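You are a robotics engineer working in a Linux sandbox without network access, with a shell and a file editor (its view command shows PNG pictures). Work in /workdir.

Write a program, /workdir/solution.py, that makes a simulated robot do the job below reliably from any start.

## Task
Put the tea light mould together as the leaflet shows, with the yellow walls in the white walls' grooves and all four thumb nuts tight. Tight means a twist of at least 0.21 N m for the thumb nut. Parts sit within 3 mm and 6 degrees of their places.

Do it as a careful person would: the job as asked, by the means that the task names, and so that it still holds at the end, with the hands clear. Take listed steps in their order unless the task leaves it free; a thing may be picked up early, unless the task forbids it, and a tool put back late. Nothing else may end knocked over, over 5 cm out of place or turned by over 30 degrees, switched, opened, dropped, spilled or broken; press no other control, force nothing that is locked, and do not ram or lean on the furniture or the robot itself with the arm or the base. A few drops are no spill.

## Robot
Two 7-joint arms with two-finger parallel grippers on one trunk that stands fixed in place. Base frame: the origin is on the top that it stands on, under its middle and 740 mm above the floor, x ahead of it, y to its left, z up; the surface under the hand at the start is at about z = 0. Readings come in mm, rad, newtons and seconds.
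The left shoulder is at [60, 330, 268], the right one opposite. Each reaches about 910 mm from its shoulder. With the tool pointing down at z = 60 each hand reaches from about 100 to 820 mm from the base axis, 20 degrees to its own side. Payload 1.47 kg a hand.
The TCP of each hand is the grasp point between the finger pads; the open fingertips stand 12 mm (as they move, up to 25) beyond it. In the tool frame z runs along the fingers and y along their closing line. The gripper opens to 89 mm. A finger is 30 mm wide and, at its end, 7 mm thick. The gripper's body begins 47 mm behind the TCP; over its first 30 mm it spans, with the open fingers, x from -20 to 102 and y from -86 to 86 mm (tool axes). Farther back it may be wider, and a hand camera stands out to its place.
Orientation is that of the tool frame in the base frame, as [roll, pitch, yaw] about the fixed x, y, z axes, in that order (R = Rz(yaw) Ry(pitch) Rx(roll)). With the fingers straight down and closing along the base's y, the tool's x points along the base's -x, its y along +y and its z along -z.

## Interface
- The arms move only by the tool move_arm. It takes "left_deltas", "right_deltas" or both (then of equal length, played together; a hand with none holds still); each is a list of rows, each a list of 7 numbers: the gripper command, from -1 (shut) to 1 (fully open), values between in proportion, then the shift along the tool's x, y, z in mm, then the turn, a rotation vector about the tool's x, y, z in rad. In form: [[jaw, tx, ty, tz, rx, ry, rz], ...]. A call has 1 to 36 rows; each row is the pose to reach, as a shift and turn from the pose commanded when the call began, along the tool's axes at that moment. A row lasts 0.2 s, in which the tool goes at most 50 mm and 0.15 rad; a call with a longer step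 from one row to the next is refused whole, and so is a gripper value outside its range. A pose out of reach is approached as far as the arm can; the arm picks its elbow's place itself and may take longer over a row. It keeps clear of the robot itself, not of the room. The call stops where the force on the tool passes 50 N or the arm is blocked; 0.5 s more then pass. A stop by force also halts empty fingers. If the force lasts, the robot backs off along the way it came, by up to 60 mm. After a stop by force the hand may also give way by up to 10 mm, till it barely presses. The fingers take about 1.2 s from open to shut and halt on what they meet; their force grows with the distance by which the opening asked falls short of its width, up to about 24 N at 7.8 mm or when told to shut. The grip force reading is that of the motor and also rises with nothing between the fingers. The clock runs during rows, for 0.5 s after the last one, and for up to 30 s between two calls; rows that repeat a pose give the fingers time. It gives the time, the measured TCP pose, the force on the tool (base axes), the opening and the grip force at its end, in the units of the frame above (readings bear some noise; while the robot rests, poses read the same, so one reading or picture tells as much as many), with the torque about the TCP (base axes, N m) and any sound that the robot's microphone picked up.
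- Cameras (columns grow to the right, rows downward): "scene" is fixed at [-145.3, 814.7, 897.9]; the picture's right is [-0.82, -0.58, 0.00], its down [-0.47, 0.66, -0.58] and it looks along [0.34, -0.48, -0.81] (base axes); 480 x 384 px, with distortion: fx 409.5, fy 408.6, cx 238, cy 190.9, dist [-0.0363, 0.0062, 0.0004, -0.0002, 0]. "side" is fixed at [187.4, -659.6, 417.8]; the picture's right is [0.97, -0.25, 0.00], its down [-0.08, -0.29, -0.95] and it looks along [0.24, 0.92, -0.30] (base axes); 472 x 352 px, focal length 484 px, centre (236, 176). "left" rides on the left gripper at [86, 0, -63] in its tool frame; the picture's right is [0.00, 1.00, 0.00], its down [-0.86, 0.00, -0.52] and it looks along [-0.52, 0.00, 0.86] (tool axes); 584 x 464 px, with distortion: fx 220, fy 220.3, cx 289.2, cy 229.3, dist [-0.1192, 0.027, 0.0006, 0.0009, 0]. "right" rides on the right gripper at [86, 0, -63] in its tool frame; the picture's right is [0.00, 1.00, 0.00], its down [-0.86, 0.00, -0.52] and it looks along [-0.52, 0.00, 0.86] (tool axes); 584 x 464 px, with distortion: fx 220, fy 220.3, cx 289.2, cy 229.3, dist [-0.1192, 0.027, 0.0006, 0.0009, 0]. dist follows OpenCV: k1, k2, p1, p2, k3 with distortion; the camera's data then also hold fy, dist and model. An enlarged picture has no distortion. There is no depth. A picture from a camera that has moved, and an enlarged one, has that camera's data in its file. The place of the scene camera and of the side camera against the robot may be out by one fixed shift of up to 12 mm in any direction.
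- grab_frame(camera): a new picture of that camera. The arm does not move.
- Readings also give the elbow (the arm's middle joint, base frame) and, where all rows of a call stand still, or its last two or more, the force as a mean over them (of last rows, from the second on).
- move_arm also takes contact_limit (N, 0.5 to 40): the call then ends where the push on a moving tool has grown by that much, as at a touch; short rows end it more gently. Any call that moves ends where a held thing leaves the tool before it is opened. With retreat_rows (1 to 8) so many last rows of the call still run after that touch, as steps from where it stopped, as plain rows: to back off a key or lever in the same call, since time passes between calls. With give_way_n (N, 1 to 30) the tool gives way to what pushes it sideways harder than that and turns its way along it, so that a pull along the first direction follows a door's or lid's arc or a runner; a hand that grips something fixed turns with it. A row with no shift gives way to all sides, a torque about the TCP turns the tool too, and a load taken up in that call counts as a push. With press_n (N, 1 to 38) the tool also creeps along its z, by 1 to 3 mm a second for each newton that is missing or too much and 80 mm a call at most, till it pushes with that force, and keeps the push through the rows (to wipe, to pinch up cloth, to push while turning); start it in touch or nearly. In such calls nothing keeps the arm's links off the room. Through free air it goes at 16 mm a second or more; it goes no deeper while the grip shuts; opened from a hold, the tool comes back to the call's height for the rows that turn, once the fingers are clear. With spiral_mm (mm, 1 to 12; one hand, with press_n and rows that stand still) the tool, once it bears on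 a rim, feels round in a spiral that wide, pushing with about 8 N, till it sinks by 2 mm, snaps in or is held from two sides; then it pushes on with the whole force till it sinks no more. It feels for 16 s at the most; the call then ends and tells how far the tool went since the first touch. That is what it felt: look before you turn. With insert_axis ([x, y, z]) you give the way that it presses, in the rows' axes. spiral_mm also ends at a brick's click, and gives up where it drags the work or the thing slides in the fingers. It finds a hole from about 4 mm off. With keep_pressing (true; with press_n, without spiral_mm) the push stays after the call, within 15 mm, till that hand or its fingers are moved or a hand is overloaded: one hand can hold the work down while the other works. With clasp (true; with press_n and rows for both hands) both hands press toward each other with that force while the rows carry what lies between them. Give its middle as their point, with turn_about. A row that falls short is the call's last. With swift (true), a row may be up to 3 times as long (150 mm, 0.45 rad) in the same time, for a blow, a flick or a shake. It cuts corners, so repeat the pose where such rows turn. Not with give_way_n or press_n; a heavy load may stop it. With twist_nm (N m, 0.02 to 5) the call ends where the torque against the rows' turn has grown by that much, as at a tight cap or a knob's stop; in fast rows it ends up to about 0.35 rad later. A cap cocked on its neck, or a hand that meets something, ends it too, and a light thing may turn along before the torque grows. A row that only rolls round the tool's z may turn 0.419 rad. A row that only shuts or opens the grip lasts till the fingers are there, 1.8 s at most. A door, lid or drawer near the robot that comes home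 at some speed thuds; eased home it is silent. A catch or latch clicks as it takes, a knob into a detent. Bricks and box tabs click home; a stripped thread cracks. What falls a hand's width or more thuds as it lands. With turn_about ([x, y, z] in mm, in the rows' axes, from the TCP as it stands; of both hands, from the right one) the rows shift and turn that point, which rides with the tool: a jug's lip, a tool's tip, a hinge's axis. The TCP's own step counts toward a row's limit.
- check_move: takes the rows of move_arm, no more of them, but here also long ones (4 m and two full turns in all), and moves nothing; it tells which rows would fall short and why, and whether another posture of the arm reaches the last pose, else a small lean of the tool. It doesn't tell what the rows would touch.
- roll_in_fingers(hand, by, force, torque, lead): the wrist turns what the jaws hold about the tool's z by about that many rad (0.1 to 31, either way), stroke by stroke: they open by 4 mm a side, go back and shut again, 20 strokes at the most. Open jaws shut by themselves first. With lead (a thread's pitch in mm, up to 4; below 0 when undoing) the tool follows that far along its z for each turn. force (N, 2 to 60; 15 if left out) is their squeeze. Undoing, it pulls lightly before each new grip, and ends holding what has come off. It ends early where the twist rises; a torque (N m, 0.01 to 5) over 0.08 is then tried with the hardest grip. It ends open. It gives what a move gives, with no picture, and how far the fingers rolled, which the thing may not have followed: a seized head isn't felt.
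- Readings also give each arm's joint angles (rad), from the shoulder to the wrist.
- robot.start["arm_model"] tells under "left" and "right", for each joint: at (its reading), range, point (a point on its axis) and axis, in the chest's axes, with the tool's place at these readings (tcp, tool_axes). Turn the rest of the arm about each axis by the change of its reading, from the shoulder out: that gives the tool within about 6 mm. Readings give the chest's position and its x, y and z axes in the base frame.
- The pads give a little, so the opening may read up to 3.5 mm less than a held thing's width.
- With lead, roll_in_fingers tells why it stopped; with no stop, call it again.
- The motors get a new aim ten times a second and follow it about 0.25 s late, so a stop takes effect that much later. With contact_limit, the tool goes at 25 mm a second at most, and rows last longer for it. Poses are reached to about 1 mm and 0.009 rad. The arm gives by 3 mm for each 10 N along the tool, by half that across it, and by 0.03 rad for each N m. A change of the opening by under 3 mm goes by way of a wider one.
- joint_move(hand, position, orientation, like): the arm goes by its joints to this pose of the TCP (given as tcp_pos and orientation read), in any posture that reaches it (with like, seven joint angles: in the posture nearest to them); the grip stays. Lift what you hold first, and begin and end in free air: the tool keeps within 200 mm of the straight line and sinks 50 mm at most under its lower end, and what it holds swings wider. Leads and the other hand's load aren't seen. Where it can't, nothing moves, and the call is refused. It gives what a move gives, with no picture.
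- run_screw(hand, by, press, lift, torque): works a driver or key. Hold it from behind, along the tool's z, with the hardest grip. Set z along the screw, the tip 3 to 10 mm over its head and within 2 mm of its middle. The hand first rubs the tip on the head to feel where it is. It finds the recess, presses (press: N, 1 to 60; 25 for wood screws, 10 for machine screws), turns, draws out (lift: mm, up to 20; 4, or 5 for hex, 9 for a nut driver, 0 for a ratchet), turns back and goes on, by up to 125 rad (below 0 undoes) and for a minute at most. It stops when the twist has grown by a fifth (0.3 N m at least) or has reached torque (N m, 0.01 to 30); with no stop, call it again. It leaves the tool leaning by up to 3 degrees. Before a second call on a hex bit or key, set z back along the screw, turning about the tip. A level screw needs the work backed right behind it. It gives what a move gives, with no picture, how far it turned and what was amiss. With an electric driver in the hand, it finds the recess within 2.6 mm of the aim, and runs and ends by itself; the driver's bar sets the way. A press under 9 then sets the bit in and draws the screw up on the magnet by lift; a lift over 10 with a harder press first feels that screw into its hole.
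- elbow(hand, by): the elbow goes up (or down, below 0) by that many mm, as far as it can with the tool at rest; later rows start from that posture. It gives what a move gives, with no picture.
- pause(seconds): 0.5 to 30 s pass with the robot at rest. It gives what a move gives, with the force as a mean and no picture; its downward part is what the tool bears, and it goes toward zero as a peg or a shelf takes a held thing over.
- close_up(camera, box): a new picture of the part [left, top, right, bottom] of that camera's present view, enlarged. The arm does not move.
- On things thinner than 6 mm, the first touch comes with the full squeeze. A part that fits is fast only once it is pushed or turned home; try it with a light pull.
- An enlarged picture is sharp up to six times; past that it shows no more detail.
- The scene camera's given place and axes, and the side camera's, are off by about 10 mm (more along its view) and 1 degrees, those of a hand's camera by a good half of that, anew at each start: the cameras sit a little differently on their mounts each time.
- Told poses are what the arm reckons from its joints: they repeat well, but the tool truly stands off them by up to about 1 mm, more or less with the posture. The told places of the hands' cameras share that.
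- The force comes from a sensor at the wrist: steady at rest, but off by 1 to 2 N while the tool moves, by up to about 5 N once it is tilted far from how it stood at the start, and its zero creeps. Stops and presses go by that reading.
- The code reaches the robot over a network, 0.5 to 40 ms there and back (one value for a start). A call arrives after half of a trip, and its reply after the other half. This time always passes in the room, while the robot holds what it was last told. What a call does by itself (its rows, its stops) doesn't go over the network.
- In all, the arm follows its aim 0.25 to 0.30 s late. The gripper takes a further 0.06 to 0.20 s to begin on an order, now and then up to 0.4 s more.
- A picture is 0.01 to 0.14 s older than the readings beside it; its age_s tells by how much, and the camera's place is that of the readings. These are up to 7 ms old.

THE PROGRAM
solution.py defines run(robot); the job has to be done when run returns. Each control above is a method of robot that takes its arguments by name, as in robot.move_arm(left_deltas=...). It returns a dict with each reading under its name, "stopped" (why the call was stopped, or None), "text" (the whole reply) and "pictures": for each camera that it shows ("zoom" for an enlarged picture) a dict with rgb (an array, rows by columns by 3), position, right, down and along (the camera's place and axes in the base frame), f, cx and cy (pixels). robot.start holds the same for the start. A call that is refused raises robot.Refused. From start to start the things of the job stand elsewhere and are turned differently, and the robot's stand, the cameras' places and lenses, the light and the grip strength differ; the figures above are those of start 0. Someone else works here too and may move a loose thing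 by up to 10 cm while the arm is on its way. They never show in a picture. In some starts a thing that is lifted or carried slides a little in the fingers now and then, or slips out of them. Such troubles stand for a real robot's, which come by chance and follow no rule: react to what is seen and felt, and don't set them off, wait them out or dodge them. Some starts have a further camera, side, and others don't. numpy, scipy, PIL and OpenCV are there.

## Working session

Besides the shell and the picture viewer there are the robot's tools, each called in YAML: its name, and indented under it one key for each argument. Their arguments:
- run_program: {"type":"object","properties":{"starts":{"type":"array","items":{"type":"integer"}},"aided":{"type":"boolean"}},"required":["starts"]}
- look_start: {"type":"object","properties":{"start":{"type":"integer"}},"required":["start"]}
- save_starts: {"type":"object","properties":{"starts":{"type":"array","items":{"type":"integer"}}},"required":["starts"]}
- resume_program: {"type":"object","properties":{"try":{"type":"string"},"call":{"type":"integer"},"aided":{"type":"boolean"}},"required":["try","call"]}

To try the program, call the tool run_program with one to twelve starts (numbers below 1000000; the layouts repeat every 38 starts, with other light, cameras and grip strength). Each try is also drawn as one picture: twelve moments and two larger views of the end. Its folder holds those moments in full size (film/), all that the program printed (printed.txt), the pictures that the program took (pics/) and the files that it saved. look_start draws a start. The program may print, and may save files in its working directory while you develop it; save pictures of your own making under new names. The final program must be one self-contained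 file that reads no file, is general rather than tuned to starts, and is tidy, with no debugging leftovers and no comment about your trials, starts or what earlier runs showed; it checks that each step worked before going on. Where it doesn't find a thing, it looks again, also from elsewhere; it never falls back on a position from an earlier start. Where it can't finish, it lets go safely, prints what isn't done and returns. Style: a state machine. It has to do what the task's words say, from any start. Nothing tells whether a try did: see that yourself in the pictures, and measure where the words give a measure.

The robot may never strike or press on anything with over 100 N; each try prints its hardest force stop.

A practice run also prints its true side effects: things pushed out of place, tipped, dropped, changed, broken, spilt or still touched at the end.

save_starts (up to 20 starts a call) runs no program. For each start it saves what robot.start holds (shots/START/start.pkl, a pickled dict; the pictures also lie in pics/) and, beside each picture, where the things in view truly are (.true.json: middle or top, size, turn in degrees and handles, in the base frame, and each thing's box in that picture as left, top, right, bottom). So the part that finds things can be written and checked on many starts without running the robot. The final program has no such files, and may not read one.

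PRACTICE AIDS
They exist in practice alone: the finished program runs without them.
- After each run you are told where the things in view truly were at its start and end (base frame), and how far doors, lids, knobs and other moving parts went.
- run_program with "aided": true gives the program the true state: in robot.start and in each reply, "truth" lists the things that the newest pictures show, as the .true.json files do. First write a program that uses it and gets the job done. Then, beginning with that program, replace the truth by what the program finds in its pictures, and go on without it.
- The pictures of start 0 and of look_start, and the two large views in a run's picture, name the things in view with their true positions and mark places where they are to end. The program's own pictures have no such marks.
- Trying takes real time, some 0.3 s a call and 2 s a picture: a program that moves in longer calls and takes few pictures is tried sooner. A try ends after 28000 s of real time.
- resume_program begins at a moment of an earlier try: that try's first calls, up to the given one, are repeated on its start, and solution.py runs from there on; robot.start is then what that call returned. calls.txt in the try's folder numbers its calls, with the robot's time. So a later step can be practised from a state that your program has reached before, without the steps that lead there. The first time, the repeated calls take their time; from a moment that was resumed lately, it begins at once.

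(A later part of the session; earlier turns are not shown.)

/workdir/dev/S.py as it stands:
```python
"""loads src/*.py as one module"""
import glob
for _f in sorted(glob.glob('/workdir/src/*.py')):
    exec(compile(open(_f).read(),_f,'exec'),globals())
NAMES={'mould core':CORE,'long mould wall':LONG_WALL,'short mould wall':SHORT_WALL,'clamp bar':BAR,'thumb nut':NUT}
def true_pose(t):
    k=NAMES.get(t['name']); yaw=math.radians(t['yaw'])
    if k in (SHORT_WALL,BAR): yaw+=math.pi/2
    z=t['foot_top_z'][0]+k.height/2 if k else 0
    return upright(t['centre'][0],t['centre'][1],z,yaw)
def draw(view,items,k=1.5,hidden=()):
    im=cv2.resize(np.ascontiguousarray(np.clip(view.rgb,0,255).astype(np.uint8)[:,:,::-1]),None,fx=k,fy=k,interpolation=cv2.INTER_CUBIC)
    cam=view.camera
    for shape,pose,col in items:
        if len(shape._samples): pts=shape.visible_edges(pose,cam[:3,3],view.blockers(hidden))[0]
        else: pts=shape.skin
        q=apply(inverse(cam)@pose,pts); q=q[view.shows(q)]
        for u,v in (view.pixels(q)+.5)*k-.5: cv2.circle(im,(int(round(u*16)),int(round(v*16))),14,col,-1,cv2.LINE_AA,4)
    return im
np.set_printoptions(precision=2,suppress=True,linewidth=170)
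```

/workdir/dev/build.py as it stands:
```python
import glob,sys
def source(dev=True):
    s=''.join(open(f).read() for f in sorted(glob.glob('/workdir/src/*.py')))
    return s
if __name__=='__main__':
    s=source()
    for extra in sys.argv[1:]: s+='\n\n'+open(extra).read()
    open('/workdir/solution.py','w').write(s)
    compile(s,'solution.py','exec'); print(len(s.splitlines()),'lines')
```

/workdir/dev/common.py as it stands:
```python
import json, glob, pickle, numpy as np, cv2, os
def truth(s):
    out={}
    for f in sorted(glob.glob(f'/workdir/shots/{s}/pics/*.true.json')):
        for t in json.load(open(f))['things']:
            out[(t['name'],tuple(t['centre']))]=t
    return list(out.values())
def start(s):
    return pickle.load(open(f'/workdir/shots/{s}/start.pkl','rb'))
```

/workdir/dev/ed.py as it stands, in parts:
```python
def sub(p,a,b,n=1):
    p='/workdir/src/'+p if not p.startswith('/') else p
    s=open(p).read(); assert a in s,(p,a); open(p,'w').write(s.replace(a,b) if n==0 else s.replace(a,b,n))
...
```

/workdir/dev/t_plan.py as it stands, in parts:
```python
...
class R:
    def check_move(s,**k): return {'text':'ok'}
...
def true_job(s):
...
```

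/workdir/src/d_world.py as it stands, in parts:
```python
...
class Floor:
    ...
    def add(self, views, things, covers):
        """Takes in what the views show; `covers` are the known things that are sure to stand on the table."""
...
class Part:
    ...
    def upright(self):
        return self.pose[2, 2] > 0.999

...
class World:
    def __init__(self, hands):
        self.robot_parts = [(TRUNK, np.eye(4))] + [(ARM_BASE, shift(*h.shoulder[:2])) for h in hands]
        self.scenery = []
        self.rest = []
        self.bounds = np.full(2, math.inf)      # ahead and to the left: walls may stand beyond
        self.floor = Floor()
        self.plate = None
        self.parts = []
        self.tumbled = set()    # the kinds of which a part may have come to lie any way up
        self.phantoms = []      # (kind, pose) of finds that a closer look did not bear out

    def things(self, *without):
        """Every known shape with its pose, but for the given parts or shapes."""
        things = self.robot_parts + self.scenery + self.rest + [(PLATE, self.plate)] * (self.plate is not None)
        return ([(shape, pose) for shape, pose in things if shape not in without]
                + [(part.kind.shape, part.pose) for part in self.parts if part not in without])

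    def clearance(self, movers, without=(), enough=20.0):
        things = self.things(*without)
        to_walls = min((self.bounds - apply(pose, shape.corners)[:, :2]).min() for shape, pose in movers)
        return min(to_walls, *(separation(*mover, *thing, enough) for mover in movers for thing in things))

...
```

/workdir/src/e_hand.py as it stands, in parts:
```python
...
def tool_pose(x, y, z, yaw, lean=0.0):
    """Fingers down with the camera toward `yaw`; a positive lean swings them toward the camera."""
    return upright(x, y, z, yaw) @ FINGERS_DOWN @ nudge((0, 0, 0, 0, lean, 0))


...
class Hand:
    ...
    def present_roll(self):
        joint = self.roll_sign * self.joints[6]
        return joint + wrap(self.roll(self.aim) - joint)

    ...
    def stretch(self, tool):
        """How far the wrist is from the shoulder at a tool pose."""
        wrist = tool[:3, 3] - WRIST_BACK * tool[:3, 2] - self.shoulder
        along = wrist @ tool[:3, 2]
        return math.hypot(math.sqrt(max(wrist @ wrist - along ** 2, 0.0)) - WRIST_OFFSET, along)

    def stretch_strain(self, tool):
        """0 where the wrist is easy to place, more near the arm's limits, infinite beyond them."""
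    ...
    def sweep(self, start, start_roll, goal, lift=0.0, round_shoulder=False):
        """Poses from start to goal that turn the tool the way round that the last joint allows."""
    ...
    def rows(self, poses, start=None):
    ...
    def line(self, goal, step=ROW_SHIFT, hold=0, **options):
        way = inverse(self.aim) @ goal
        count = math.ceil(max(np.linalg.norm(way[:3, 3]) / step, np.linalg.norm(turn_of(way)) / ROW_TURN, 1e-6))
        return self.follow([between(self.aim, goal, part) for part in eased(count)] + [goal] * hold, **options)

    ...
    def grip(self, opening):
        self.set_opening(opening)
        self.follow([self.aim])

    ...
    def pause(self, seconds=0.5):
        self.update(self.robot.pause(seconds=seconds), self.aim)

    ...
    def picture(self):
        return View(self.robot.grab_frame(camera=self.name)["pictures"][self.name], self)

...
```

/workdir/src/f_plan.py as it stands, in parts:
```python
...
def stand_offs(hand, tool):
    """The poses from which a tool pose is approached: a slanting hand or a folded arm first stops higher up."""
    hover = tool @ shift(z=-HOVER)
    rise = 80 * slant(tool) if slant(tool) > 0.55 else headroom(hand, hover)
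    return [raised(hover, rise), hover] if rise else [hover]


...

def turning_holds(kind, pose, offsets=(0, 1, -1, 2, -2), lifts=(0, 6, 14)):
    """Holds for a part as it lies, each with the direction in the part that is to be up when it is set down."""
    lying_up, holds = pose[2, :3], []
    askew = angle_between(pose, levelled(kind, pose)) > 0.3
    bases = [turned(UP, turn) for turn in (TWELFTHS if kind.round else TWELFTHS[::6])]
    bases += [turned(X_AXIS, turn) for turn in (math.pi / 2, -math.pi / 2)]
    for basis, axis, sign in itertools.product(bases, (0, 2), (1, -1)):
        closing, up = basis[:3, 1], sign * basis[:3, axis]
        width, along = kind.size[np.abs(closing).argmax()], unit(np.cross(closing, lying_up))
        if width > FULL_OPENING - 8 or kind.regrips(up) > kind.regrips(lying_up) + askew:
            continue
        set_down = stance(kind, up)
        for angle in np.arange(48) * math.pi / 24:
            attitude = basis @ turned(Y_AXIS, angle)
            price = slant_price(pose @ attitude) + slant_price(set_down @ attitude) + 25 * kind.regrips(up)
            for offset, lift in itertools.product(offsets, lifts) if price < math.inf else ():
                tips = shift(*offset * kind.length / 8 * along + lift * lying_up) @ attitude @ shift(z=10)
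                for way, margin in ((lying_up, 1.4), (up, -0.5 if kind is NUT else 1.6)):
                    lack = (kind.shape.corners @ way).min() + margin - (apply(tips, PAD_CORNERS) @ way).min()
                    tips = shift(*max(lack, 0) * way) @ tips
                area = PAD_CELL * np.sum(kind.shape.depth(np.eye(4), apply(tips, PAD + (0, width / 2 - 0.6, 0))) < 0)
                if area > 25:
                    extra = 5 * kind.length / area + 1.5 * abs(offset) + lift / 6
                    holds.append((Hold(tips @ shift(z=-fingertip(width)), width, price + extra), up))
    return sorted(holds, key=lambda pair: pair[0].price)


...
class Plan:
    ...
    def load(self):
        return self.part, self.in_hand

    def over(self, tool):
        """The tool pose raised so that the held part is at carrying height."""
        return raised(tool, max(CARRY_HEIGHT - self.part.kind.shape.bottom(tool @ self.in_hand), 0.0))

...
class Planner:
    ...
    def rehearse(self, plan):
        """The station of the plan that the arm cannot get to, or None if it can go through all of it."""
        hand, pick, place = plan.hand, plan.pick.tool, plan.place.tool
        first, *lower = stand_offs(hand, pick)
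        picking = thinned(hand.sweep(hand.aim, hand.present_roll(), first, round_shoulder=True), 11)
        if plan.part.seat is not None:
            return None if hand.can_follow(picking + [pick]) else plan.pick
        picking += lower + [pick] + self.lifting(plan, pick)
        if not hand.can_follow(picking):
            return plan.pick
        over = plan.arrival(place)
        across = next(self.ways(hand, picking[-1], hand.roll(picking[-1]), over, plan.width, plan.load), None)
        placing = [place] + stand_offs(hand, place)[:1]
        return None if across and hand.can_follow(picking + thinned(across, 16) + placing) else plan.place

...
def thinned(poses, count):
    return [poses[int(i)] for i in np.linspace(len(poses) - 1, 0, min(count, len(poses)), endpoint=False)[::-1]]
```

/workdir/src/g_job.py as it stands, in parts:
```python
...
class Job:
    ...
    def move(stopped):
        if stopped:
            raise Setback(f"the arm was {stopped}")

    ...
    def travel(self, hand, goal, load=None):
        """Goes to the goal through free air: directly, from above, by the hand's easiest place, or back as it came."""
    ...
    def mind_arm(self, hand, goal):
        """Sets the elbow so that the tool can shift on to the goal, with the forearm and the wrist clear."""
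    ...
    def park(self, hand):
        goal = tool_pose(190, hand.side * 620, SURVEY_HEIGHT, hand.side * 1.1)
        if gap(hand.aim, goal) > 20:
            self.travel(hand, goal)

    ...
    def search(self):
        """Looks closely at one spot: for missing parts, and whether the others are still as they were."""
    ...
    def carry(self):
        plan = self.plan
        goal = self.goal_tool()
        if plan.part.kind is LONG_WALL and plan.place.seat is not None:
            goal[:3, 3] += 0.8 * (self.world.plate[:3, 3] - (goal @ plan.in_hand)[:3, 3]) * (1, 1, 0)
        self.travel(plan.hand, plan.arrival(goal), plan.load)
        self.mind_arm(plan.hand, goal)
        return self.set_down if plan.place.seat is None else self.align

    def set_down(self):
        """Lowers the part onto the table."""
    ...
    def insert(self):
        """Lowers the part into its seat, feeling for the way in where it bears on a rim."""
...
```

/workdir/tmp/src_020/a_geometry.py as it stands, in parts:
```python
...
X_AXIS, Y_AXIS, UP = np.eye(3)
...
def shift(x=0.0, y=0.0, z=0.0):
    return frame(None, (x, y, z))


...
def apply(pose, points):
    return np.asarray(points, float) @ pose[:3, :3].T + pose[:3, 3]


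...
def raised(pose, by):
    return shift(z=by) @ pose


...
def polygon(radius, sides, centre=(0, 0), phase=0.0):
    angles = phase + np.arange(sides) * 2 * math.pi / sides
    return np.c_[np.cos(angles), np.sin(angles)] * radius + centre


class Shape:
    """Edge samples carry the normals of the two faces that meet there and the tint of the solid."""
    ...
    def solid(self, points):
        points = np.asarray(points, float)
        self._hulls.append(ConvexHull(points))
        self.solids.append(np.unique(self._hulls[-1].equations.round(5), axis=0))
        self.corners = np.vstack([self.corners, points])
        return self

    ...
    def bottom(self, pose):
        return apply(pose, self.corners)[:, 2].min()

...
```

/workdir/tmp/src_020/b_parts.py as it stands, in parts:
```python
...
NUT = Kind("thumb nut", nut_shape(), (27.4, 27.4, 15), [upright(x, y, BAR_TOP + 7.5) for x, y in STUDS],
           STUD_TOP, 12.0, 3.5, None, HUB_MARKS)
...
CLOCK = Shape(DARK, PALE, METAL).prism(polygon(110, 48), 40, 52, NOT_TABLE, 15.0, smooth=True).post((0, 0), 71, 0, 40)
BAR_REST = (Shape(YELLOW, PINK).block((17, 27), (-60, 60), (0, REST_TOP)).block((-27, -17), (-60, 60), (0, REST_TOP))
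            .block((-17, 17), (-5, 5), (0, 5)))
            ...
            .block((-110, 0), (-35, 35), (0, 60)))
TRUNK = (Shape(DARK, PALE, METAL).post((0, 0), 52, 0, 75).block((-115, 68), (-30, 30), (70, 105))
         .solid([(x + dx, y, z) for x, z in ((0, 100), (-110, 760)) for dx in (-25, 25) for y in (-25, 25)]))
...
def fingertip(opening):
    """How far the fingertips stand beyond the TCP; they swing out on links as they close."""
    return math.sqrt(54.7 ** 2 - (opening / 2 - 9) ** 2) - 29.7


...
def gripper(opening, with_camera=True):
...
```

run_program:
  starts: [98]

```text
start 98: the program ran to its end; ended at 31 s after 225 calls; force stops 0; side effects: none; picture: runs/029_start98/film.png
truly, at the start (base frame, mm): mould plate middle [247.0, 6.0, 39.0], turned -85.0 degrees; mould core middle [64.0, -117.0, 10.0], turned -86.0 degrees; long mould wall middle [294.0, 254.0, 20.0], turned -171.0 degrees; short mould wall middle [338.0, 185.0, 20.0], turned 85.0 degrees; clamp bar middle [301.0, -247.0, 16.0], turned -81.0 degrees; mould core middle [399.0, 61.0, 10.0], turned 22.0 degrees; long mould wall middle [486.0, 336.0, 20.0], turned 15.0 degrees; short mould wall middle [441.0, 183.0, 20.0], turned 24.0 degrees; clamp bar middle [313.0, -320.0, 16.0], turned -81.0 degrees; thumb nut middle [155.0, -213.0, 8.0], turned -132.0 degrees; thumb nut middle [326.0, -171.0, 8.0], turned -175.0 degrees; thumb nut middle [146.0, -380.0, 8.0], turned 60.0 degrees; thumb nut middle [535.0, -275.0, 8.0], turned 6.0 degrees; mould leaflet middle [576.0, 5.0, 133.0], turned -91.0 degrees; clamp bar rest middle [307.0, -284.0, 6.0], turned -81.0 degrees
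truly, at the end (base frame, mm): mould plate middle [247.0, 6.0, 39.0], turned -85.0 degrees; mould core middle [64.0, -117.0, 10.0], turned -86.0 degrees; long mould wall middle [294.0, 254.0, 20.0], turned -171.0 degrees; short mould wall middle [338.0, 185.0, 20.0], turned 85.0 degrees; clamp bar middle [301.0, -247.0, 16.0], turned -81.0 degrees; mould core middle [399.0, 61.0, 10.0], turned 22.0 degrees; long mould wall middle [486.0, 336.0, 20.0], turned 15.0 degrees; short mould wall middle [441.0, 183.0, 20.0], turned 24.0 degrees; clamp bar middle [313.0, -320.0, 16.0], turned -81.0 degrees; thumb nut middle [155.0, -213.0, 8.0], turned -132.0 degrees; thumb nut middle [326.0, -171.0, 8.0], turned -175.0 degrees; thumb nut middle [146.0, -380.0, 8.0], turned 60.0 degrees; thumb nut middle [535.0, -275.0, 8.0], turned 6.0 degrees; clamp bar rest middle [307.0, -284.0, 6.0], turned -81.0 degrees; resin clock face middle [286.0, -500.0, 46.0], turned -65.0 degrees
```

```bash
cd /workdir && python3 - <<'E'
import pickle, collections,re
import numpy as np
d=pickle.load(open('/workdir/runs/029_start98/probe.pkl','rb'))
t=collections.OrderedDict()
for (tool,room,price,effort),n,o,op,text in d:
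    m=re.search(r'row (\d+): ([^;]*); short by ([\d.]+)',text)
    t.setdefault((str(tool),room,price,effort),[np.array(tool)]).append('ok' if not m else f"{int(m.group(1))-n}:{m.group(3)}{'B' if 'body' in m.group(2) else 'J'}")
for k,v in t.items():
    if 'ok' in v[1:] or float(re.sub('[BJ]','',v[2].split(':')[1]))<25: print(v[0][:3,3].round(),v[0][:3,2].round(2),v[0][:3,0].round(2),k[1:],v[1:])
E
```

```text
[ 146. -387.   30.] [ 0.    0.5  -0.87] [-0.   -0.87 -0.5 ] (4.1, 3.1, 8.0) ['ok', '0:34.0B', '0:43.0B']
[ 153. -378.   30.] [-0.48 -0.13 -0.87] [ 0.84  0.22 -0.5 ] (3.6, 3.1, 6.2) ['ok', '0:33.0B', '0:42.0B']
[ 150. -379.   30.] [-0.48 -0.13 -0.87] [ 0.84  0.22 -0.5 ] (4.8, 4.3, 7.1) ['ok', '0:40.0B', '0:48.0B']
[ 155. -378.   30.] [-0.37 -0.1  -0.92] [ 0.89  0.24 -0.38] (5.2, 4.3, 8.8) ['ok', '0:33.0B', '0:45.0B']
[ 146. -384.   30.] [ 0.    0.5  -0.87] [-0.   -0.87 -0.5 ] (4.1, 4.3, 8.7) ['ok', '0:42.0B', '0:50.0B']
[ 146. -391.   30.] [ 0.    0.5  -0.87] [-0.   -0.87 -0.5 ] (3.2, 5.1, 7.3) ['ok', '0:28.0B', '0:37.0B']
[ 156. -377.   30.] [-0.48 -0.13 -0.87] [ 0.84  0.22 -0.5 ] (3.4, 5.1, 5.4) ['ok', '0:27.0B', '0:34.0B']
[ 146. -393.   30.] [ 0.    0.38 -0.92] [-0.   -0.92 -0.38] (2.7, 6.3, 11.1) ['ok', '0:27.0B', '0:38.0B']
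[ 158. -377.   30.] [-0.37 -0.1  -0.92] [ 0.89  0.24 -0.38] (5.7, 6.3, 7.9) ['ok', '0:24.0B', '0:34.0B']
[ 146. -387.   34.] [ 0.    0.5  -0.87] [-0.   -0.87 -0.5 ] (5.7, 6.8, 8.0) ['ok', '0:34.0B', '0:43.0B']
[ 153. -378.   34.] [-0.48 -0.13 -0.87] [ 0.84  0.22 -0.5 ] (5.8, 6.8, 6.2) ['ok', '0:33.0B', '0:42.0B']
[ 146. -394.   30.] [ 0.    0.5  -0.87] [-0.   -0.87 -0.5 ] (2.7, 7.5, 6.6) ['ok', '0:21.0B', '0:30.0B']
[ 160. -376.   30.] [-0.48 -0.13 -0.87] [ 0.84  0.22 -0.5 ] (2.5, 7.5, 4.6) ['ok', 'ok', '0:27.0B']
[ 158. -368.   25.] [-0.65 -0.65 -0.38] [-0.27 -0.27  0.92] (7.0, 8.8, 5.7) ['ok', '0:30.0B', '0:39.0B']
[ 158. -368.   27.] [-0.65 -0.65 -0.38] [-0.27 -0.27  0.92] (7.0, 11.5, 5.7) ['ok', '0:30.0B', '0:39.0B']
[ 160. -366.   27.] [-0.61 -0.61 -0.5 ] [-0.35 -0.35  0.87] (6.2, 11.7, 5.1) ['ok', '0:28.0B', '0:39.0B']
[ 161. -365.   25.] [-0.65 -0.65 -0.38] [-0.27 -0.27  0.92] (7.6, 11.8, 5.3) ['ok', '0:25.0B', '0:36.0B']
[ 136. -398.   25.] [ 0.46  0.8  -0.38] [0.19 0.33 0.92] (3.9, 11.9, 8.3) ['ok', '0:30.0B', '0:39.0B']
[ 136. -398.   27.] [ 0.46  0.8  -0.38] [0.19 0.33 0.92] (3.9, 15.2, 8.3) ['ok', '0:30.0B', '0:39.0B']
[ 161. -365.   27.] [-0.65 -0.65 -0.38] [-0.27 -0.27  0.92] (7.9, 15.2, 5.3) ['ok', '0:25.0B', '0:36.0B']
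```

```bash
cd /workdir && cat > dev/probe.py <<'E'
def run(robot):
    job=Job(robot); L,R=job.hands
    for h in job.hands: h.line(raised(h.aim,380-h.aim[2,3]))
    job.park(L); job.travel(R,tool_pose(300,-330,300,0)); R.grip(0)
    for (x,y,top),yaw,lean,push,force,way in (((146,-380,15),15,-0.52,60,3,15),((326,-171,15),0,0,40,3,0),((535,-275,15),0,0.3,50,5,150),((399,61,19),45,-0.3,40,3,0),((338,185,40),60,0,30,3,90)):
        d=upright(0,0,0,math.radians(way))[:3,0]
        tool=tool_pose(0,0,0,math.radians(yaw),lean)
        low=apply(tool,[(-15*np.sign(lean),0,fingertip(0))])[0]
        tool=shift(*(np.array([x,y,top])-low-3*d))@tool
        job.travel(R,raised(tool,200)); R.line(raised(tool,12),step=20)
        s=R.line(raised(tool,-4),step=2,hold=1,contact_limit=2); print('touch',s,R.tool[:3,3]-tool[:3,3],R.force)
        goal=shift(*push*d)@R.aim
        s=R.line(goal,step=4,hold=1,press_n=force,insert_axis=(-UP@R.aim[:3,:3]).tolist()); print('slide',s,R.tool[:3,3]-tool[:3,3],R.force)
        R.picture()
        R.line(raised(R.aim,30),step=10); R.picture(); R.line(raised(R.aim,170))
E
python3 dev/build.py dev/probe.py
```

```text
2456 lines
```

run_program:
  starts: [98]

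```text
start 98: the program ran to its end; ended at 83 s after 52 calls; force stops 1, the hardest at 50 N; side effects: none; picture: runs/030_start98/film.png
truly, at the start (base frame, mm): mould plate middle [247.0, 6.0, 39.0], turned -85.0 degrees; mould core middle [64.0, -117.0, 10.0], turned -86.0 degrees; long mould wall middle [294.0, 254.0, 20.0], turned -171.0 degrees; short mould wall middle [338.0, 185.0, 20.0], turned 85.0 degrees; clamp bar middle [301.0, -247.0, 16.0], turned -81.0 degrees; mould core middle [399.0, 61.0, 10.0], turned 22.0 degrees; long mould wall middle [486.0, 336.0, 20.0], turned 15.0 degrees; short mould wall middle [441.0, 183.0, 20.0], turned 24.0 degrees; clamp bar middle [313.0, -320.0, 16.0], turned -81.0 degrees; thumb nut middle [155.0, -213.0, 8.0], turned -132.0 degrees; thumb nut middle [326.0, -171.0, 8.0], turned -175.0 degrees; thumb nut middle [146.0, -380.0, 8.0], turned 60.0 degrees; thumb nut middle [535.0, -275.0, 8.0], turned 6.0 degrees; mould leaflet middle [576.0, 5.0, 133.0], turned -91.0 degrees; clamp bar rest middle [307.0, -284.0, 6.0], turned -81.0 degrees
truly, at the end (base frame, mm): mould plate middle [247.0, 6.0, 39.0], turned -85.0 degrees; mould core middle [64.0, -117.0, 10.0], turned -86.0 degrees; long mould wall middle [294.0, 254.0, 20.0], turned -171.0 degrees; short mould wall middle [337.0, 191.0, 6.0], turned 85.0 degrees; clamp bar middle [301.0, -247.0, 16.0], turned -81.0 degrees; mould core middle [400.0, 61.0, 10.0], turned 22.0 degrees; long mould wall middle [486.0, 336.0, 20.0], turned 15.0 degrees; short mould wall middle [441.0, 183.0, 20.0], turned 24.0 degrees; clamp bar middle [313.0, -320.0, 16.0], turned -81.0 degrees; thumb nut middle [155.0, -213.0, 8.0],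 turned -132.0 degrees; thumb nut middle [355.0, -170.0, 7.0], turned -175.0 degrees; thumb nut middle [146.0, -380.0, 8.0], turned 60.0 degrees; thumb nut middle [526.0, -267.0, 8.0], turned 11.0 degrees; mould leaflet middle [576.0, 5.0, 133.0], turned -91.0 degrees
touch None [-0.36942843 -0.77360144 61.89826212] [ 0.  -0.3  0.2]
slide None [57.83057157 15.52639856 46.29826212] [0.2 0.  0.1]
touch stopped in row 9 (right hand): the force on the tool changed by as much as was asked; the commanded pose now lies on the row's line, as far along as the tool got [0.5        0.3        0.24548212] [0.  0.1 0.6]
slide stopped in row 12 (right hand): the force on the tool passed its limit at 50 N (the readings are from after the stop); the commanded pose is now the measured one [36.4         0.2         0.24548212] [ 0.2 -0.2  0.3]
touch stopped in row 8 (right hand): the force on the tool changed by as much as was asked; the commanded pose now lies on the row's line, as far along as the tool got [0.03957659 0.7        0.29597094] [0.3 0.1 0.6]
slide None [-43.46042341  25.4         -7.50402906] [0.4 0.1 0.1]
touch stopped in row 10 (right hand): the force on the tool changed by as much as was asked; the commanded pose now lies on the row's line, as far along as the tool got [0.66454427 0.16454427 0.19597094] [-0.5 -0.7  0.9]
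slide None [40.46454427 -0.13545573 -4.50402906] [ 0.  -0.1  0. ]
touch stopped in row 8 (right hand): the force on the tool changed by as much as was asked; the commanded pose now lies on the row's line, as far along as the tool got [0.3        0.4        0.34548212] [0.4 0.1 0.7]
slide None [ 0.5        29.9        -5.65451788] [ 0.  -0.1  0. ]
```

```bash
cd /workdir && cat > tmp/mk22.py <<'E'
import sys; sys.path.insert(0,'dev')
from common import *; from S import *
import S
from t_plan import true_job,lean
job=true_job(22); w=job.world; P=job.planner; R=job.hands[1]
if not any(s is CLOCK for s,_ in w.scenery): w.scenery.append((CLOCK,shift(286,-500)))
nut=[p for p in w.parts if p.kind is NUT and p.pose[1,3]<-370][0]; w.parts=[nut]; w.rest=[(BAR_REST,upright(307,-284,0,math.radians(-81+90)))] if not w.rest else w.rest
S.LEAN_RANGE=(-0.7,1.6)
out=[]; hs=turning_holds(NUT,nut.pose,(2,-2,3,-3,4,-4),(0,)); print(len(hs)); seen=set()
for hold,up in hs:
    if up[2]<.9: continue
    tool=nut.pose@hold.tool
    key=tuple(tool.round(1).flat)
    if R.stretch(tool)<100 or key in seen or P.effort(R,tool)>11: continue
    seen.add(key)
    room=w.clearance([(gripper(33),tool@shift(z=-b)) for b in (0,30,60,95)],[nut],8)
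    d=np.linalg.norm(apply(tool,[(x,y,fingertip(31)) for x in (-15,15) for y in (-22.5,22.5)])[:,:2]-R.shoulder[:2],axis=1).min()
    if room>.7 and gripper(27).bottom(tool)>.5 and d>73: out.append((tool.round(4).tolist(),round(room,1),round(hold.price,1),min(99,round(P.effort(R,tool),1)),round(d,1)))
print(len(out))
open('dev/probe.py','w').write('C='+repr(out).replace('np.float64','')+'''
def run(robot):
    import pickle
    job=Job(robot); L,R=job.hands
    for h in job.hands: h.line(raised(h.aim,380-h.aim[2,3]))
    job.park(L); job.travel(R,tool_pose(300,-330,300,0)); out=[]
    for o in (31,34,38):
        R.grip(8); R.grip(o); R.pause(1.5)
        for c in C:
            tool=np.array(c[0]); tool[:3,:3]=Rotation.from_matrix(tool[:3,:3]).as_matrix(); first,*lower=stand_offs(R,tool)
            way=thinned(R.sweep(R.aim,R.present_roll(),first,round_shoulder=True),8)+lower+[tool]
            out.append((c,len(way),o,R.opening,robot.check_move(right_deltas=R.rows(way))['text']))
    pickle.dump(out,open('probe.pkl','wb'))
''')
E
python3 tmp/mk22.py && python3 dev/build.py dev/probe.py
```

```text
2100
27
2454 lines
```

run_program:
  starts: [98]

```text
start 98: the program ran to its end; ended at 32 s after 96 calls; force stops 0; side effects: none; picture: runs/031_start98/film.png
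truly, at the start (base frame, mm): mould plate middle [247.0, 6.0, 39.0], turned -85.0 degrees; mould core middle [64.0, -117.0, 10.0], turned -86.0 degrees; long mould wall middle [294.0, 254.0, 20.0], turned -171.0 degrees; short mould wall middle [338.0, 185.0, 20.0], turned 85.0 degrees; clamp bar middle [301.0, -247.0, 16.0], turned -81.0 degrees; mould core middle [399.0, 61.0, 10.0], turned 22.0 degrees; long mould wall middle [486.0, 336.0, 20.0], turned 15.0 degrees; short mould wall middle [441.0, 183.0, 20.0], turned 24.0 degrees; clamp bar middle [313.0, -320.0, 16.0], turned -81.0 degrees; thumb nut middle [155.0, -213.0, 8.0], turned -132.0 degrees; thumb nut middle [326.0, -171.0, 8.0], turned -175.0 degrees; thumb nut middle [146.0, -380.0, 8.0], turned 60.0 degrees; thumb nut middle [535.0, -275.0, 8.0], turned 6.0 degrees; mould leaflet middle [576.0, 5.0, 133.0], turned -91.0 degrees; clamp bar rest middle [307.0, -284.0, 6.0], turned -81.0 degrees
truly, at the end (base frame, mm): mould plate middle [247.0, 6.0, 39.0], turned -85.0 degrees; mould core middle [64.0, -117.0, 10.0], turned -86.0 degrees; long mould wall middle [294.0, 254.0, 20.0], turned -171.0 degrees; short mould wall middle [338.0, 185.0, 20.0], turned 85.0 degrees; clamp bar middle [301.0, -247.0, 16.0], turned -81.0 degrees; mould core middle [399.0, 61.0, 10.0], turned 22.0 degrees; long mould wall middle [486.0, 336.0, 20.0], turned 15.0 degrees; short mould wall middle [441.0, 183.0, 20.0], turned 24.0 degrees; clamp bar middle [313.0, -320.0, 16.0], turned -81.0 degrees; thumb nut middle [155.0, -213.0, 8.0], turned -132.0 degrees; thumb nut middle [326.0, -171.0, 8.0], turned -175.0 degrees; thumb nut middle [146.0, -380.0, 8.0], turned 60.0 degrees; thumb nut middle [535.0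, -275.0, 8.0], turned 6.0 degrees; clamp bar rest middle [307.0, -284.0, 6.0], turned -81.0 degrees; resin clock face middle [286.0, -500.0, 46.0], turned -65.0 degrees
```

```bash
cd /workdir && python3 - <<'E'
import pickle, collections,re
import numpy as np
d=pickle.load(open('/workdir/runs/031_start98/probe.pkl','rb'))
t=collections.OrderedDict()
for (tool,room,price,effort,dist),n,o,op,text in d:
    m=re.search(r'row (\d+): ([^;]*); short by ([\d.]+)',text)
    t.setdefault((str(tool),room,price,effort,dist),[np.array(tool)]).append('ok' if not m else f"{int(m.group(1))-n}:{m.group(3)}{'B' if 'body' in m.group(2) else 'J'}")
for k,v in sorted(t.items(),key=lambda kv:kv[0][4]):
    print(v[0][:3,3].round(),v[0][:3,2].round(2),k[1:],v[1:])
E
```

```text
[ 145. -382.   30.] [ 0.16  0.59 -0.79] (3.1, 6.4, 10.1, 73.6) ['0:50.0B', '0:52.0B', '0:56.0B']
[ 148. -378.   30.] [-0.43 -0.43 -0.79] (2.8, 6.4, 10.1, 73.7) ['0:65.0B', '0:70.0B', '0:77.0B']
[ 148. -378.   27.] [-0.61 -0.61 -0.5 ] (0.9, 11.4, 8.2, 73.7) ['0:48.0B', '0:50.0B', '0:55.0B']
[ 148. -378.   25.] [-0.65 -0.65 -0.38] (1.1, 12.3, 7.7, 73.7) ['0:45.0B', '0:46.0B', '0:49.0B']
[ 150. -376.   27.] [-0.61 -0.61 -0.5 ] (2.6, 9.4, 7.6, 73.8) ['0:45.0B', '0:46.0B', '0:50.0B']
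[ 151. -375.   25.] [-0.65 -0.65 -0.38] (3.1, 10.5, 7.0, 73.8) ['0:40.0B', '0:43.0B', '0:46.0B']
[ 146. -380.   25.] [-0.65 -0.65 -0.38] (1.1, 14.3, 8.3, 73.8) ['0:48.0B', '0:50.0B', '0:53.0B']
[ 146. -394.   30.] [ 0.    0.5  -0.87] (2.7, 7.5, 6.6, 74.6) ['ok', '0:22.0B', '0:25.0B']
[ 158. -373.   30.] [-0.43 -0.25 -0.87] (3.4, 7.5, 6.6, 74.6) ['0:31.0B', '0:34.0B', '0:40.0B']
[ 142. -394.   30.] [ 0.13  0.48 -0.87] (2.3, 7.5, 9.1, 75.1) ['0:33.0B', '0:37.0B', '0:42.0B']
[ 156. -370.   30.] [-0.35 -0.35 -0.87] (4.1, 7.5, 9.1, 75.1) ['0:53.0B', '0:58.0B', '0:67.0B']
[ 157. -369.   30.] [-0.43 -0.43 -0.79] (7.6, 9.4, 7.8, 75.1) ['0:43.0B', '0:49.0B', '0:55.0B']
[ 160. -366.   27.] [-0.61 -0.61 -0.5 ] (6.2, 11.7, 5.1, 75.5) ['0:28.0B', '0:30.0B', '0:36.0B']
[ 161. -365.   25.] [-0.65 -0.65 -0.38] (7.6, 11.8, 5.3, 75.8) ['0:25.0B', '0:27.0B', '0:31.0B']
[ 141. -397.   30.] [ 0.13  0.48 -0.87] (2.4, 10.7, 8.5, 75.9) ['0:27.0B', '0:30.0B', '0:36.0B']
[ 158. -368.   30.] [-0.35 -0.35 -0.87] (6.2, 10.7, 8.5, 75.9) ['0:46.0B', '0:52.0B', '0:61.0B']
[ 160. -376.   30.] [-0.48 -0.13 -0.87] (2.5, 7.5, 4.6, 76.2) ['ok', '0:21.0B', '0:25.0B']
[ 158. -377.   30.] [-0.37 -0.1  -0.92] (5.7, 6.3, 7.9, 76.5) ['0:24.0B', '0:27.0B', '0:31.0B']
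[ 146. -396.   30.] [ 0.    0.38 -0.92] (5.0, 8.5, 10.2, 76.6) ['ok', 'ok', '0:24.0B']
[ 160. -372.   30.] [-0.33 -0.19 -0.92] (4.9, 8.5, 10.3, 76.6) ['0:31.0B', '0:36.0B', '0:43.0B']
[ 156. -362.   25.] [-0.46 -0.8  -0.38] (3.9, 11.9, 8.4, 77.1) ['0:49.0B', '0:52.0B', '0:55.0B']
[ 136. -398.   25.] [ 0.46  0.8  -0.38] (3.9, 11.9, 8.3, 77.2) ['0:28.0B', '0:30.0B', '0:33.0B']
[ 146. -399.   30.] [ 0.    0.38 -0.92] (4.1, 11.3, 9.4, 78.5) ['ok', 'ok', 'ok']
[ 163. -370.   30.] [-0.33 -0.19 -0.92] (4.7, 11.3, 9.4, 78.5) ['0:16.0B', '0:27.0B', '0:34.0B']
[ 163. -375.   30.] [-0.48 -0.13 -0.87] (1.6, 10.7, 3.7, 78.9) ['ok', 'ok', 'ok']
[ 161. -376.   30.] [-0.37 -0.1  -0.92] (4.1, 8.3, 7.0, 79.2) ['ok', 'ok', 'ok']
[ 165. -375.   30.] [-0.37 -0.1  -0.92] (3.2, 11.3, 6.1, 81.9) ['ok', 'ok', 'ok']
```

```bash
cd /workdir && python3 - <<'E'
import sys; sys.path.insert(0,'dev')
from ed import *
sub('src/b_parts.py','''TRUNK = (Shape''','''BASE_ZONE = Shape().solid([(*p, z) for p in polygon(77, 24) for z in (0, 40)])    # the robot lets no finger in here
TRUNK = (Shape''')
sub('src/d_world.py','''        self.scenery = []
        self.rest = []
''','''        self.base_zones = [(BASE_ZONE, shift(*h.shoulder[:2])) for h in hands]
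        self.scenery = []
        self.rest = []
''')
sub('src/d_world.py','''        things = self.things(*without)
        to_walls''','''        things = self.things(*without) + self.base_zones
        to_walls''')
sub('src/f_plan.py','offsets=(0, 1, -1, 2, -2), lifts','offsets=(0, 1, -1, 2, -2, 3, -3), lifts')
sub('src/f_plan.py','''        first, *lower = stand_offs(hand, pick)
        picking = thinned''','''        if hand.stretch_strain(pick) and abs(hand.opening - plan.pick.opening) > 1:
            hand.grip(plan.pick.opening)        # the robot checks a move with the fingers as they stand
        first, *lower = stand_offs(hand, pick)
        picking = thinned''')
sub('src/g_job.py','''        self.mind_arm(plan.hand, goal)
        return self.set_down''','''        self.mind_arm(plan.hand, goal)
        if plan.hand.aim[2, 3] > plan.over(goal)[2, 3] + 10:
            self.move(plan.hand.line(plan.over(goal), step=20))
        return self.set_down''')
E
grep -a -B1 -A3 "long wall stopped" runs/027_start96/trace.txt runs/027_start54/trace.txt | cut -c1-200; grep -h -a "insert" runs/027_*/trace.txt | grep -v "h -\?[01]\." | cut -c1-120
```

```text
runs/027_start96/trace.txt-n160 t224 cpu0.3 align -> insert 
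runs/027_start96/trace.txt:n167 t230 cpu0.0 insert -> EXC Setback('the long wall stopped 7.6 mm over its seat') h 7.6
runs/027_start96/trace.txt-n169 t235 cpu0.0 recover -> reconsider 
runs/027_start96/trace.txt-n170 t236 cpu0.4 reconsider -> carry left long wall(226,-3,240) -> 0 [302.  -3.  59.] cost 3.2 lean 0.00 open 36
runs/027_start96/trace.txt-n179 t250 cpu0.0 carry -> align 
runs/027_start96/trace.txt-n182 t251 cpu0.4 align -> insert 
runs/027_start96/trace.txt:n189 t256 cpu0.0 insert -> EXC Setback('the long wall stopped 9.2 mm over its seat') h 9.2
runs/027_start96/trace.txt-n190 t261 cpu0.0 recover -> reconsider 
runs/027_start96/trace.txt-n191 t262 cpu0.3 reconsider -> carry left long wall(303,-2,242) -> 0 [302.  -3.  57.] cost 3.2 lean 0.00 open 36
runs/027_start96/trace.txt-n200 t271 cpu0.0 carry -> align 
--
runs/027_start54/trace.txt-n103 t136 cpu0.3 align -> insert 
runs/027_start54/trace.txt:n110 t142 cpu0.0 insert -> EXC Setback('the long wall stopped 8.5 mm over its seat') h 8.5
runs/027_start54/trace.txt-n112 t147 cpu0.0 recover -> reconsider 
runs/027_start54/trace.txt-n113 t148 cpu0.4 reconsider -> carry left long wall(249,33,243) -> 0 [324.  27.  57.] cost 3.3 lean 0.00 open 36
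runs/027_start54/trace.txt-n122 t162 cpu0.0 carry -> align 
n51 t79 cpu0.3 align -> insert 
n77 t107 cpu0.3 align -> insert 
n103 t132 cpu0.3 align -> insert 
n129 t159 cpu0.3 align -> insert 
n156 t189 cpu0.4 align -> insert 
n182 t217 cpu0.4 align -> insert 
n208 t243 cpu0.3 align -> insert 
n234 t268 cpu0.3 align -> insert 
n260 t299 cpu0.3 align -> insert 
n267 t304 cpu0.0 insert -> tighten h 6.4
n312 t399 cpu0.2 align -> insert 
n319 t404 cpu0.0 insert -> tighten h 6.1
n341 t450 cpu0.3 align -> insert 
n348 t455 cpu0.0 insert -> tighten h 6.3
n395 t552 cpu0.2 align -> insert 
n402 t557 cpu0.0 insert -> tighten h 4.6
n73 t115 cpu0.3 align -> insert 
n101 t143 cpu0.3 align -> insert 
n131 t178 cpu0.3 align -> insert 
n138 t182 cpu0.0 insert -> release h 2.7
n158 t210 cpu0.3 align -> insert 
n165 t215 cpu0.0 insert -> release h 2.5
n185 t242 cpu0.3 align -> insert 
n213 t278 cpu0.3 align -> insert 
n220 t283 cpu0.0 insert -> release h -3.9
n243 t316 cpu0.4 align -> insert 
n271 t350 cpu0.3 align -> insert 
n297 t390 cpu0.3 align -> insert 
n304 t395 cpu0.0 insert -> tighten h 6.3
n327 t460 cpu0.3 align -> insert 
n334 t465 cpu0.0 insert -> tighten h 6.0
n359 t528 cpu0.3 align -> insert 
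n366 t533 cpu0.0 insert -> tighten h 6.8
n391 t592 cpu0.3 align -> insert 
n398 t597 cpu0.0 insert -> tighten h 5.8
n51 t77 cpu0.3 align -> insert 
n78 t106 cpu0.3 align -> insert 
n105 t137 cpu0.3 align -> insert 
n132 t170 cpu0.3 align -> insert 
n158 t200 cpu0.4 align -> insert 
n188 t240 cpu0.3 align -> insert 
n214 t270 cpu0.3 align -> insert 
n240 t297 cpu0.3 align -> insert 
n266 t330 cpu0.3 align -> insert 
n273 t336 cpu0.0 insert -> tighten h 5.3
n295 t385 cpu0.3 align -> insert 
n302 t390 cpu0.0 insert -> tighten h 6.6
n324 t444 cpu0.3 align -> insert 
n331 t449 cpu0.0 insert -> tighten h 6.1
n353 t496 cpu0.3 align -> insert 
n360 t502 cpu0.0 insert -> tighten h 4.9
n51 t81 cpu0.3 align -> insert 
n77 t109 cpu0.3 align -> insert 
n103 t136 cpu0.3 align -> insert 
n110 t142 cpu0.0 insert -> EXC Setback('the long wall stopped 8.5 mm over its seat') h 8.5
n125 t163 cpu0.3 align -> insert 
n151 t192 cpu0.3 align -> insert 
n177 t223 cpu0.4 align -> insert 
n203 t252 cpu0.3 align -> insert 
n229 t279 cpu0.4 align -> insert 
n277 t339 cpu0.3 align -> insert 
n305 t384 cpu0.3 align -> insert 
n312 t389 cpu0.0 insert -> tighten h 6.3
n336 t444 cpu0.3 align -> insert 
n343 t449 cpu0.0 insert -> tighten h 6.4
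n367 t498 cpu0.2 align -> insert 
n374 t503 cpu0.0 insert -> tighten h 6.3
n422 t617 cpu0.3 align -> insert 
n429 t622 cpu0.0 insert -> tighten h 5.6
n51 t76 cpu0.3 align -> insert 
n77 t101 cpu0.3 align -> insert 
n103 t128 cpu0.3 align -> insert 
n129 t158 cpu0.3 align -> insert 
n155 t193 cpu0.4 align -> insert 
n181 t221 cpu0.4 align -> insert 
n208 t252 cpu0.3 align -> insert 
n249 t292 cpu0.4 align -> insert 
n275 t327 cpu0.3 align -> insert 
n282 t332 cpu0.0 insert -> tighten h 6.7
n305 t390 cpu0.2 align -> insert 
n312 t395 cpu0.0 insert -> tighten h 6.0
n357 t481 cpu0.3 align -> insert 
n364 t486 cpu0.0 insert -> tighten h 6.2
n408 t560 cpu0.3 align -> insert 
n415 t565 cpu0.0 insert -> tighten h 6.6
n73 t113 cpu0.3 align -> insert 
n101 t161 cpu0.3 align -> insert 
n131 t200 cpu0.3 align -> insert 
n159 t237 cpu0.3 align -> insert 
n188 t275 cpu0.3 align -> insert 
n214 t307 cpu0.3 align -> insert 
n240 t335 cpu0.3 align -> insert 
n268 t370 cpu0.3 align -> insert 
n296 t413 cpu0.3 align -> insert 
n303 t418 cpu0.0 insert -> tighten h 6.0
n326 t476 cpu0.3 align -> insert 
n333 t480 cpu0.0 insert -> tighten h 6.6
n358 t545 cpu0.3 align -> insert 
n365 t550 cpu0.0 insert -> tighten h 6.0
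n417 t670 cpu0.3 align -> insert 
n424 t675 cpu0.0 insert -> tighten h 6.4
n52 t81 cpu0.3 align -> insert 
n100 t143 cpu0.3 align -> insert 
n129 t183 cpu0.3 align -> insert 
n155 t211 cpu0.3 align -> insert 
n181 t239 cpu0.3 align -> insert 
n207 t268 cpu0.3 align -> insert 
n237 t301 cpu0.3 align -> insert 
n263 t326 cpu0.3 align -> insert 
n289 t361 cpu0.3 align -> insert 
n296 t366 cpu0.0 insert -> tighten h 6.4
n319 t421 cpu0.2 align -> insert 
n326 t426 cpu0.0 insert -> tighten h 6.0
n348 t473 cpu0.3 align -> insert 
n355 t478 cpu0.0 insert -> tighten h 5.7
n402 t585 cpu0.3 align -> insert 
n409 t590 cpu0.0 insert -> tighten h 6.2
n51 t82 cpu0.3 align -> insert 
n77 t110 cpu0.3 align -> insert 
n103 t136 cpu0.3 align -> insert 
n162 t210 cpu0.3 align -> insert 
n169 t215 cpu0.0 insert -> EXC Setback('the long wall stopped 55.6 mm over its seat') h 55.6
n183 t227 cpu0.3 align -> insert 
n210 t256 cpu0.3 align -> insert 
n236 t285 cpu0.4 align -> insert 
n262 t312 cpu0.4 align -> insert 
n288 t337 cpu0.3 align -> insert 
n314 t371 cpu0.3 align -> insert 
n321 t376 cpu0.0 insert -> release h 5.8
n354 t437 cpu0.3 align -> insert 
n361 t442 cpu0.0 insert -> tighten h 5.7
n384 t496 cpu0.3 align -> insert 
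n391 t501 cpu0.0 insert -> tighten h 6.1
n413 t548 cpu0.3 align -> insert 
n420 t553 cpu0.0 insert -> tighten h 5.9
n51 t76 cpu0.3 align -> insert 
n78 t106 cpu0.3 align -> insert 
n104 t132 cpu0.3 align -> insert 
n131 t164 cpu0.3 align -> insert 
n157 t193 cpu0.4 align -> insert 
n183 t223 cpu0.3 align -> insert 
n212 t251 cpu0.4 align -> insert 
n238 t276 cpu0.4 align -> insert 
n264 t307 cpu0.3 align -> insert 
n271 t312 cpu0.0 insert -> tighten h 6.4
n294 t364 cpu0.3 align -> insert 
n301 t369 cpu0.0 insert -> tighten h 6.9
n324 t423 cpu0.3 align -> insert 
n331 t428 cpu0.0 insert -> tighten h 6.3
n82 t125 cpu0.3 align -> insert 
n130 t186 cpu0.4 align -> insert 
n160 t224 cpu0.3 align -> insert 
n167 t230 cpu0.0 insert -> EXC Setback('the long wall stopped 7.6 mm over its seat') h 7.6
n182 t251 cpu0.4 align -> insert 
n189 t256 cpu0.0 insert -> EXC Setback('the long wall stopped 9.2 mm over its seat') h 9.2
n203 t272 cpu0.3 align -> insert 
n231 t308 cpu0.2 align -> insert 
n257 t338 cpu0.3 align -> insert 
n286 t375 cpu0.3 align -> insert 
n314 t408 cpu0.3 align -> insert 
n340 t435 cpu0.3 align -> insert 
n368 t478 cpu0.3 align -> insert 
n375 t483 cpu0.0 insert -> tighten h 6.3
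n397 t536 cpu0.3 align -> insert 
n404 t541 cpu0.0 insert -> tighten h 6.6
n450 t628 cpu0.3 align -> insert 
n457 t633 cpu0.0 insert -> tighten h 5.7
n506 t749 cpu0.3 align -> insert 
n513 t754 cpu0.0 insert -> tighten h 6.4
n51 t82 cpu0.3 align -> insert 
n77 t114 cpu0.3 align -> insert 
n103 t143 cpu0.3 align -> insert 
n129 t173 cpu0.3 align -> insert 
n136 t178 cpu0.0 insert -> release h 3.8
n156 t202 cpu0.3 align -> insert 
n182 t230 cpu0.3 align -> insert 
n210 t257 cpu0.3 align -> insert 
n319 t403 cpu0.3 align -> insert 
n345 t434 cpu0.3 align -> insert 
n352 t439 cpu0.0 insert -> tighten h 6.5
n377 t500 cpu0.2 align -> insert 
n384 t505 cpu0.0 insert -> tighten h 4.6
n430 t589 cpu0.3 align -> insert 
n437 t594 cpu0.0 insert -> tighten h 6.2
n74 t112 cpu0.3 align -> insert 
n101 t140 cpu0.3 align -> insert 
n129 t173 cpu0.3 align -> insert 
n155 t201 cpu0.3 align -> insert 
n220 t292 cpu0.3 align -> insert 
n249 t328 cpu0.3 align -> insert 
n275 t356 cpu0.4 align -> insert 
n303 t389 cpu0.3 align -> insert 
n331 t430 cpu0.3 align -> insert 
n338 t435 cpu0.0 insert -> tighten h 5.7
n362 t490 cpu0.3 align -> insert 
n369 t495 cpu0.0 insert -> tighten h 6.3
n392 t552 cpu0.3 align -> insert 
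n399 t557 cpu0.0 insert -> tighten h 6.2
n447 t650 cpu0.3 align -> insert 
n454 t654 cpu0.0 insert -> tighten h 6.4Traceback (most recent call last):
  File "<stdin>", line 3, in <module>
  File "/workdir/dev/ed.py", line 3, in sub
    s=open(p).read(); assert a in s,(p,a); open(p,'w').write(s.replace(a,b) if n==0 else s.replace(a,b,n))
      ~~~~^^^
FileNotFoundError: [Errno 2] No such file or directory: '/workdir/src/src/b_parts.py'
```

```bash
cd /workdir && python3 - <<'E'
import sys; sys.path.insert(0,'dev')
from ed import *
sub('b_parts.py','''TRUNK = (Shape''','''BASE_ZONE = Shape().solid([(*p, z) for p in polygon(77, 24) for z in (0, 40)])    # the robot lets no finger in here
TRUNK = (Shape''')
sub('d_world.py','''        self.scenery = []
        self.rest = []
''','''        self.base_zones = [(BASE_ZONE, shift(*h.shoulder[:2])) for h in hands]
        self.scenery = []
        self.rest = []
''')
sub('d_world.py','''        things = self.things(*without)
        to_walls''','''        things = self.things(*without) + self.base_zones
        to_walls''')
sub('f_plan.py','offsets=(0, 1, -1, 2, -2), lifts','offsets=(0, 1, -1, 2, -2, 3, -3), lifts')
sub('f_plan.py','''        first, *lower = stand_offs(hand, pick)
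        picking = thinned''','''        if hand.stretch_strain(pick) and abs(hand.opening - plan.pick.opening) > 1:
            hand.grip(plan.pick.opening)        # the robot checks a move with the fingers as they stand
        first, *lower = stand_offs(hand, pick)
        picking = thinned''')
sub('g_job.py','''        self.mind_arm(plan.hand, goal)
        return self.set_down''','''        self.mind_arm(plan.hand, goal)
        if plan.hand.aim[2, 3] > plan.over(goal)[2, 3] + 10:
            self.move(plan.hand.line(plan.over(goal), step=20))
        return self.set_down''')
E
python3 dev/replay.py 027:96 158 168 | cut -c1-210; python3 dev/replay.py 027:96 185 189| cut -c1-210;  python3 dev/replay.py 027:96 205 208| cut -c1-210; echo; python3 dev/replay.py 027:54 105 110| cut -c1-210; python3 dev/replay.py 027:54 127 130| cut -c1-210
```

```text
159 move_ l 14  t224 [257.3, -3.4, 151.0] w 20.0 F [-0.1, 0.0, -1.9] T [0.0, -0.02, 0.02] 
161 pause l  {'seconds': 0.5} t225 [257.3, -3.2, 150.9] w 20.0 F [-0.3, -0.3, -2.0] T [0.04, -0.04, 0.01] 
162 close_up
163 move_ l 1  t226 [226.3, -2.6, 150.9] w 20.0 F [-0.3, -0.1, -1.9] T [0.02, -0.03, 0.01] 
164 move_ l 3  t228 [226.7, -2.9, 130.4] w 20.0 F [-0.5, -0.5, -2.0] T [0.08, -0.06, 0.01] 
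165 pause l  {'seconds': 0.5} t229 [227.1, -2.6, 130.3] w 20.0 F [-0.2, -0.3, -1.7] T [0.05, -0.04, 0.01] 
166 close_up
167 move_ l 1  t230 [227.7, -2.8, 119.7] w 20.0 F [-1.8, -0.9, -1.1] T [0.01, 0.09, 0.1] 
168 move_ l 22 {'contact_limit': 6} t234 [227.7, -3.1, 66.9] w 20.0 F [-0.4, -0.3, -1.5] T [0.06, -0.03, 0.02] stopped in row 20 (left hand): the force on the tool changed by as much as was asked; the commanded
185 move_ l 1  t253 [303.2, -3.9, 151.3] w 20.0 F [0.2, -0.2, -1.8] T [0.01, 0.02, 0.01] 
186 move_ l 3  t254 [302.6, -3.4, 129.8] w 20.0 F [0.1, -0.5, -1.6] T [0.06, 0.01, 0.03] 
187 pause l  {'seconds': 0.5} t255 [302.5, -3.3, 130.0] w 20.0 F [-0.2, -0.5, -1.8] T [0.06, -0.03, 0.02] 
188 close_up
189 move_ l 1  t256 [302.6, -3.4, 118.9] w 20.0 F [2.2, -0.5, -1.5] T [0.07, -0.13, -0.19] 
205 close_up
206 move_ l 1  t274 [303.2, -2.8, 150.6] w 20.0 F [-0.4, -0.2, -1.7] T [0.04, -0.07, 0.02] 
207 move_ l 3  t275 [302.6, -3.7, 130.1] w 20.0 F [0.2, -0.2, -1.5] T [0.03, 0.02, 0.02] 
208 pause l  {'seconds': 0.5} t276 [302.5, -3.6, 130.2] w 20.0 F [0.0, -0.3, -1.6] T [0.04, -0.02, 0.02] 

105 close_up
106 move_ l 1  t138 [248.7, 33.5, 150.2] w 20.1 F [-0.2, 0.1, -1.8] T [-0.02, -0.02, -0.01] 
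107 move_ l 3  t140 [248.7, 33.3, 128.9] w 20.1 F [-0.1, -0.2, -1.5] T [0.04, -0.01, 0.0] 
108 pause l  {'seconds': 0.5} t141 [248.9, 33.2, 129.3] w 20.1 F [-0.2, -0.2, -1.6] T [0.03, -0.01, 0.0] 
109 close_up
110 move_ l 1  t142 [248.8, 33.1, 118.4] w 20.1 F [-0.8, -0.1, -1.3] T [-0.03, 0.07, -0.08] 
127 close_up
128 move_ l 1  t165 [324.6, 27.2, 149.2] w 20.1 F [-0.4, -0.4, -1.3] T [0.05, -0.06, 0.0] 
129 move_ l 3  t166 [323.8, 27.3, 128.3] w 20.1 F [0.0, -0.2, -1.1] T [0.03, 0.0, 0.0] 
130 pause l  {'seconds': 0.5} t167 [324.0, 27.1, 128.5] w 20.1 F [0.0, 0.0, -1.2] T [0.0, 0.0, 0.01] 
```

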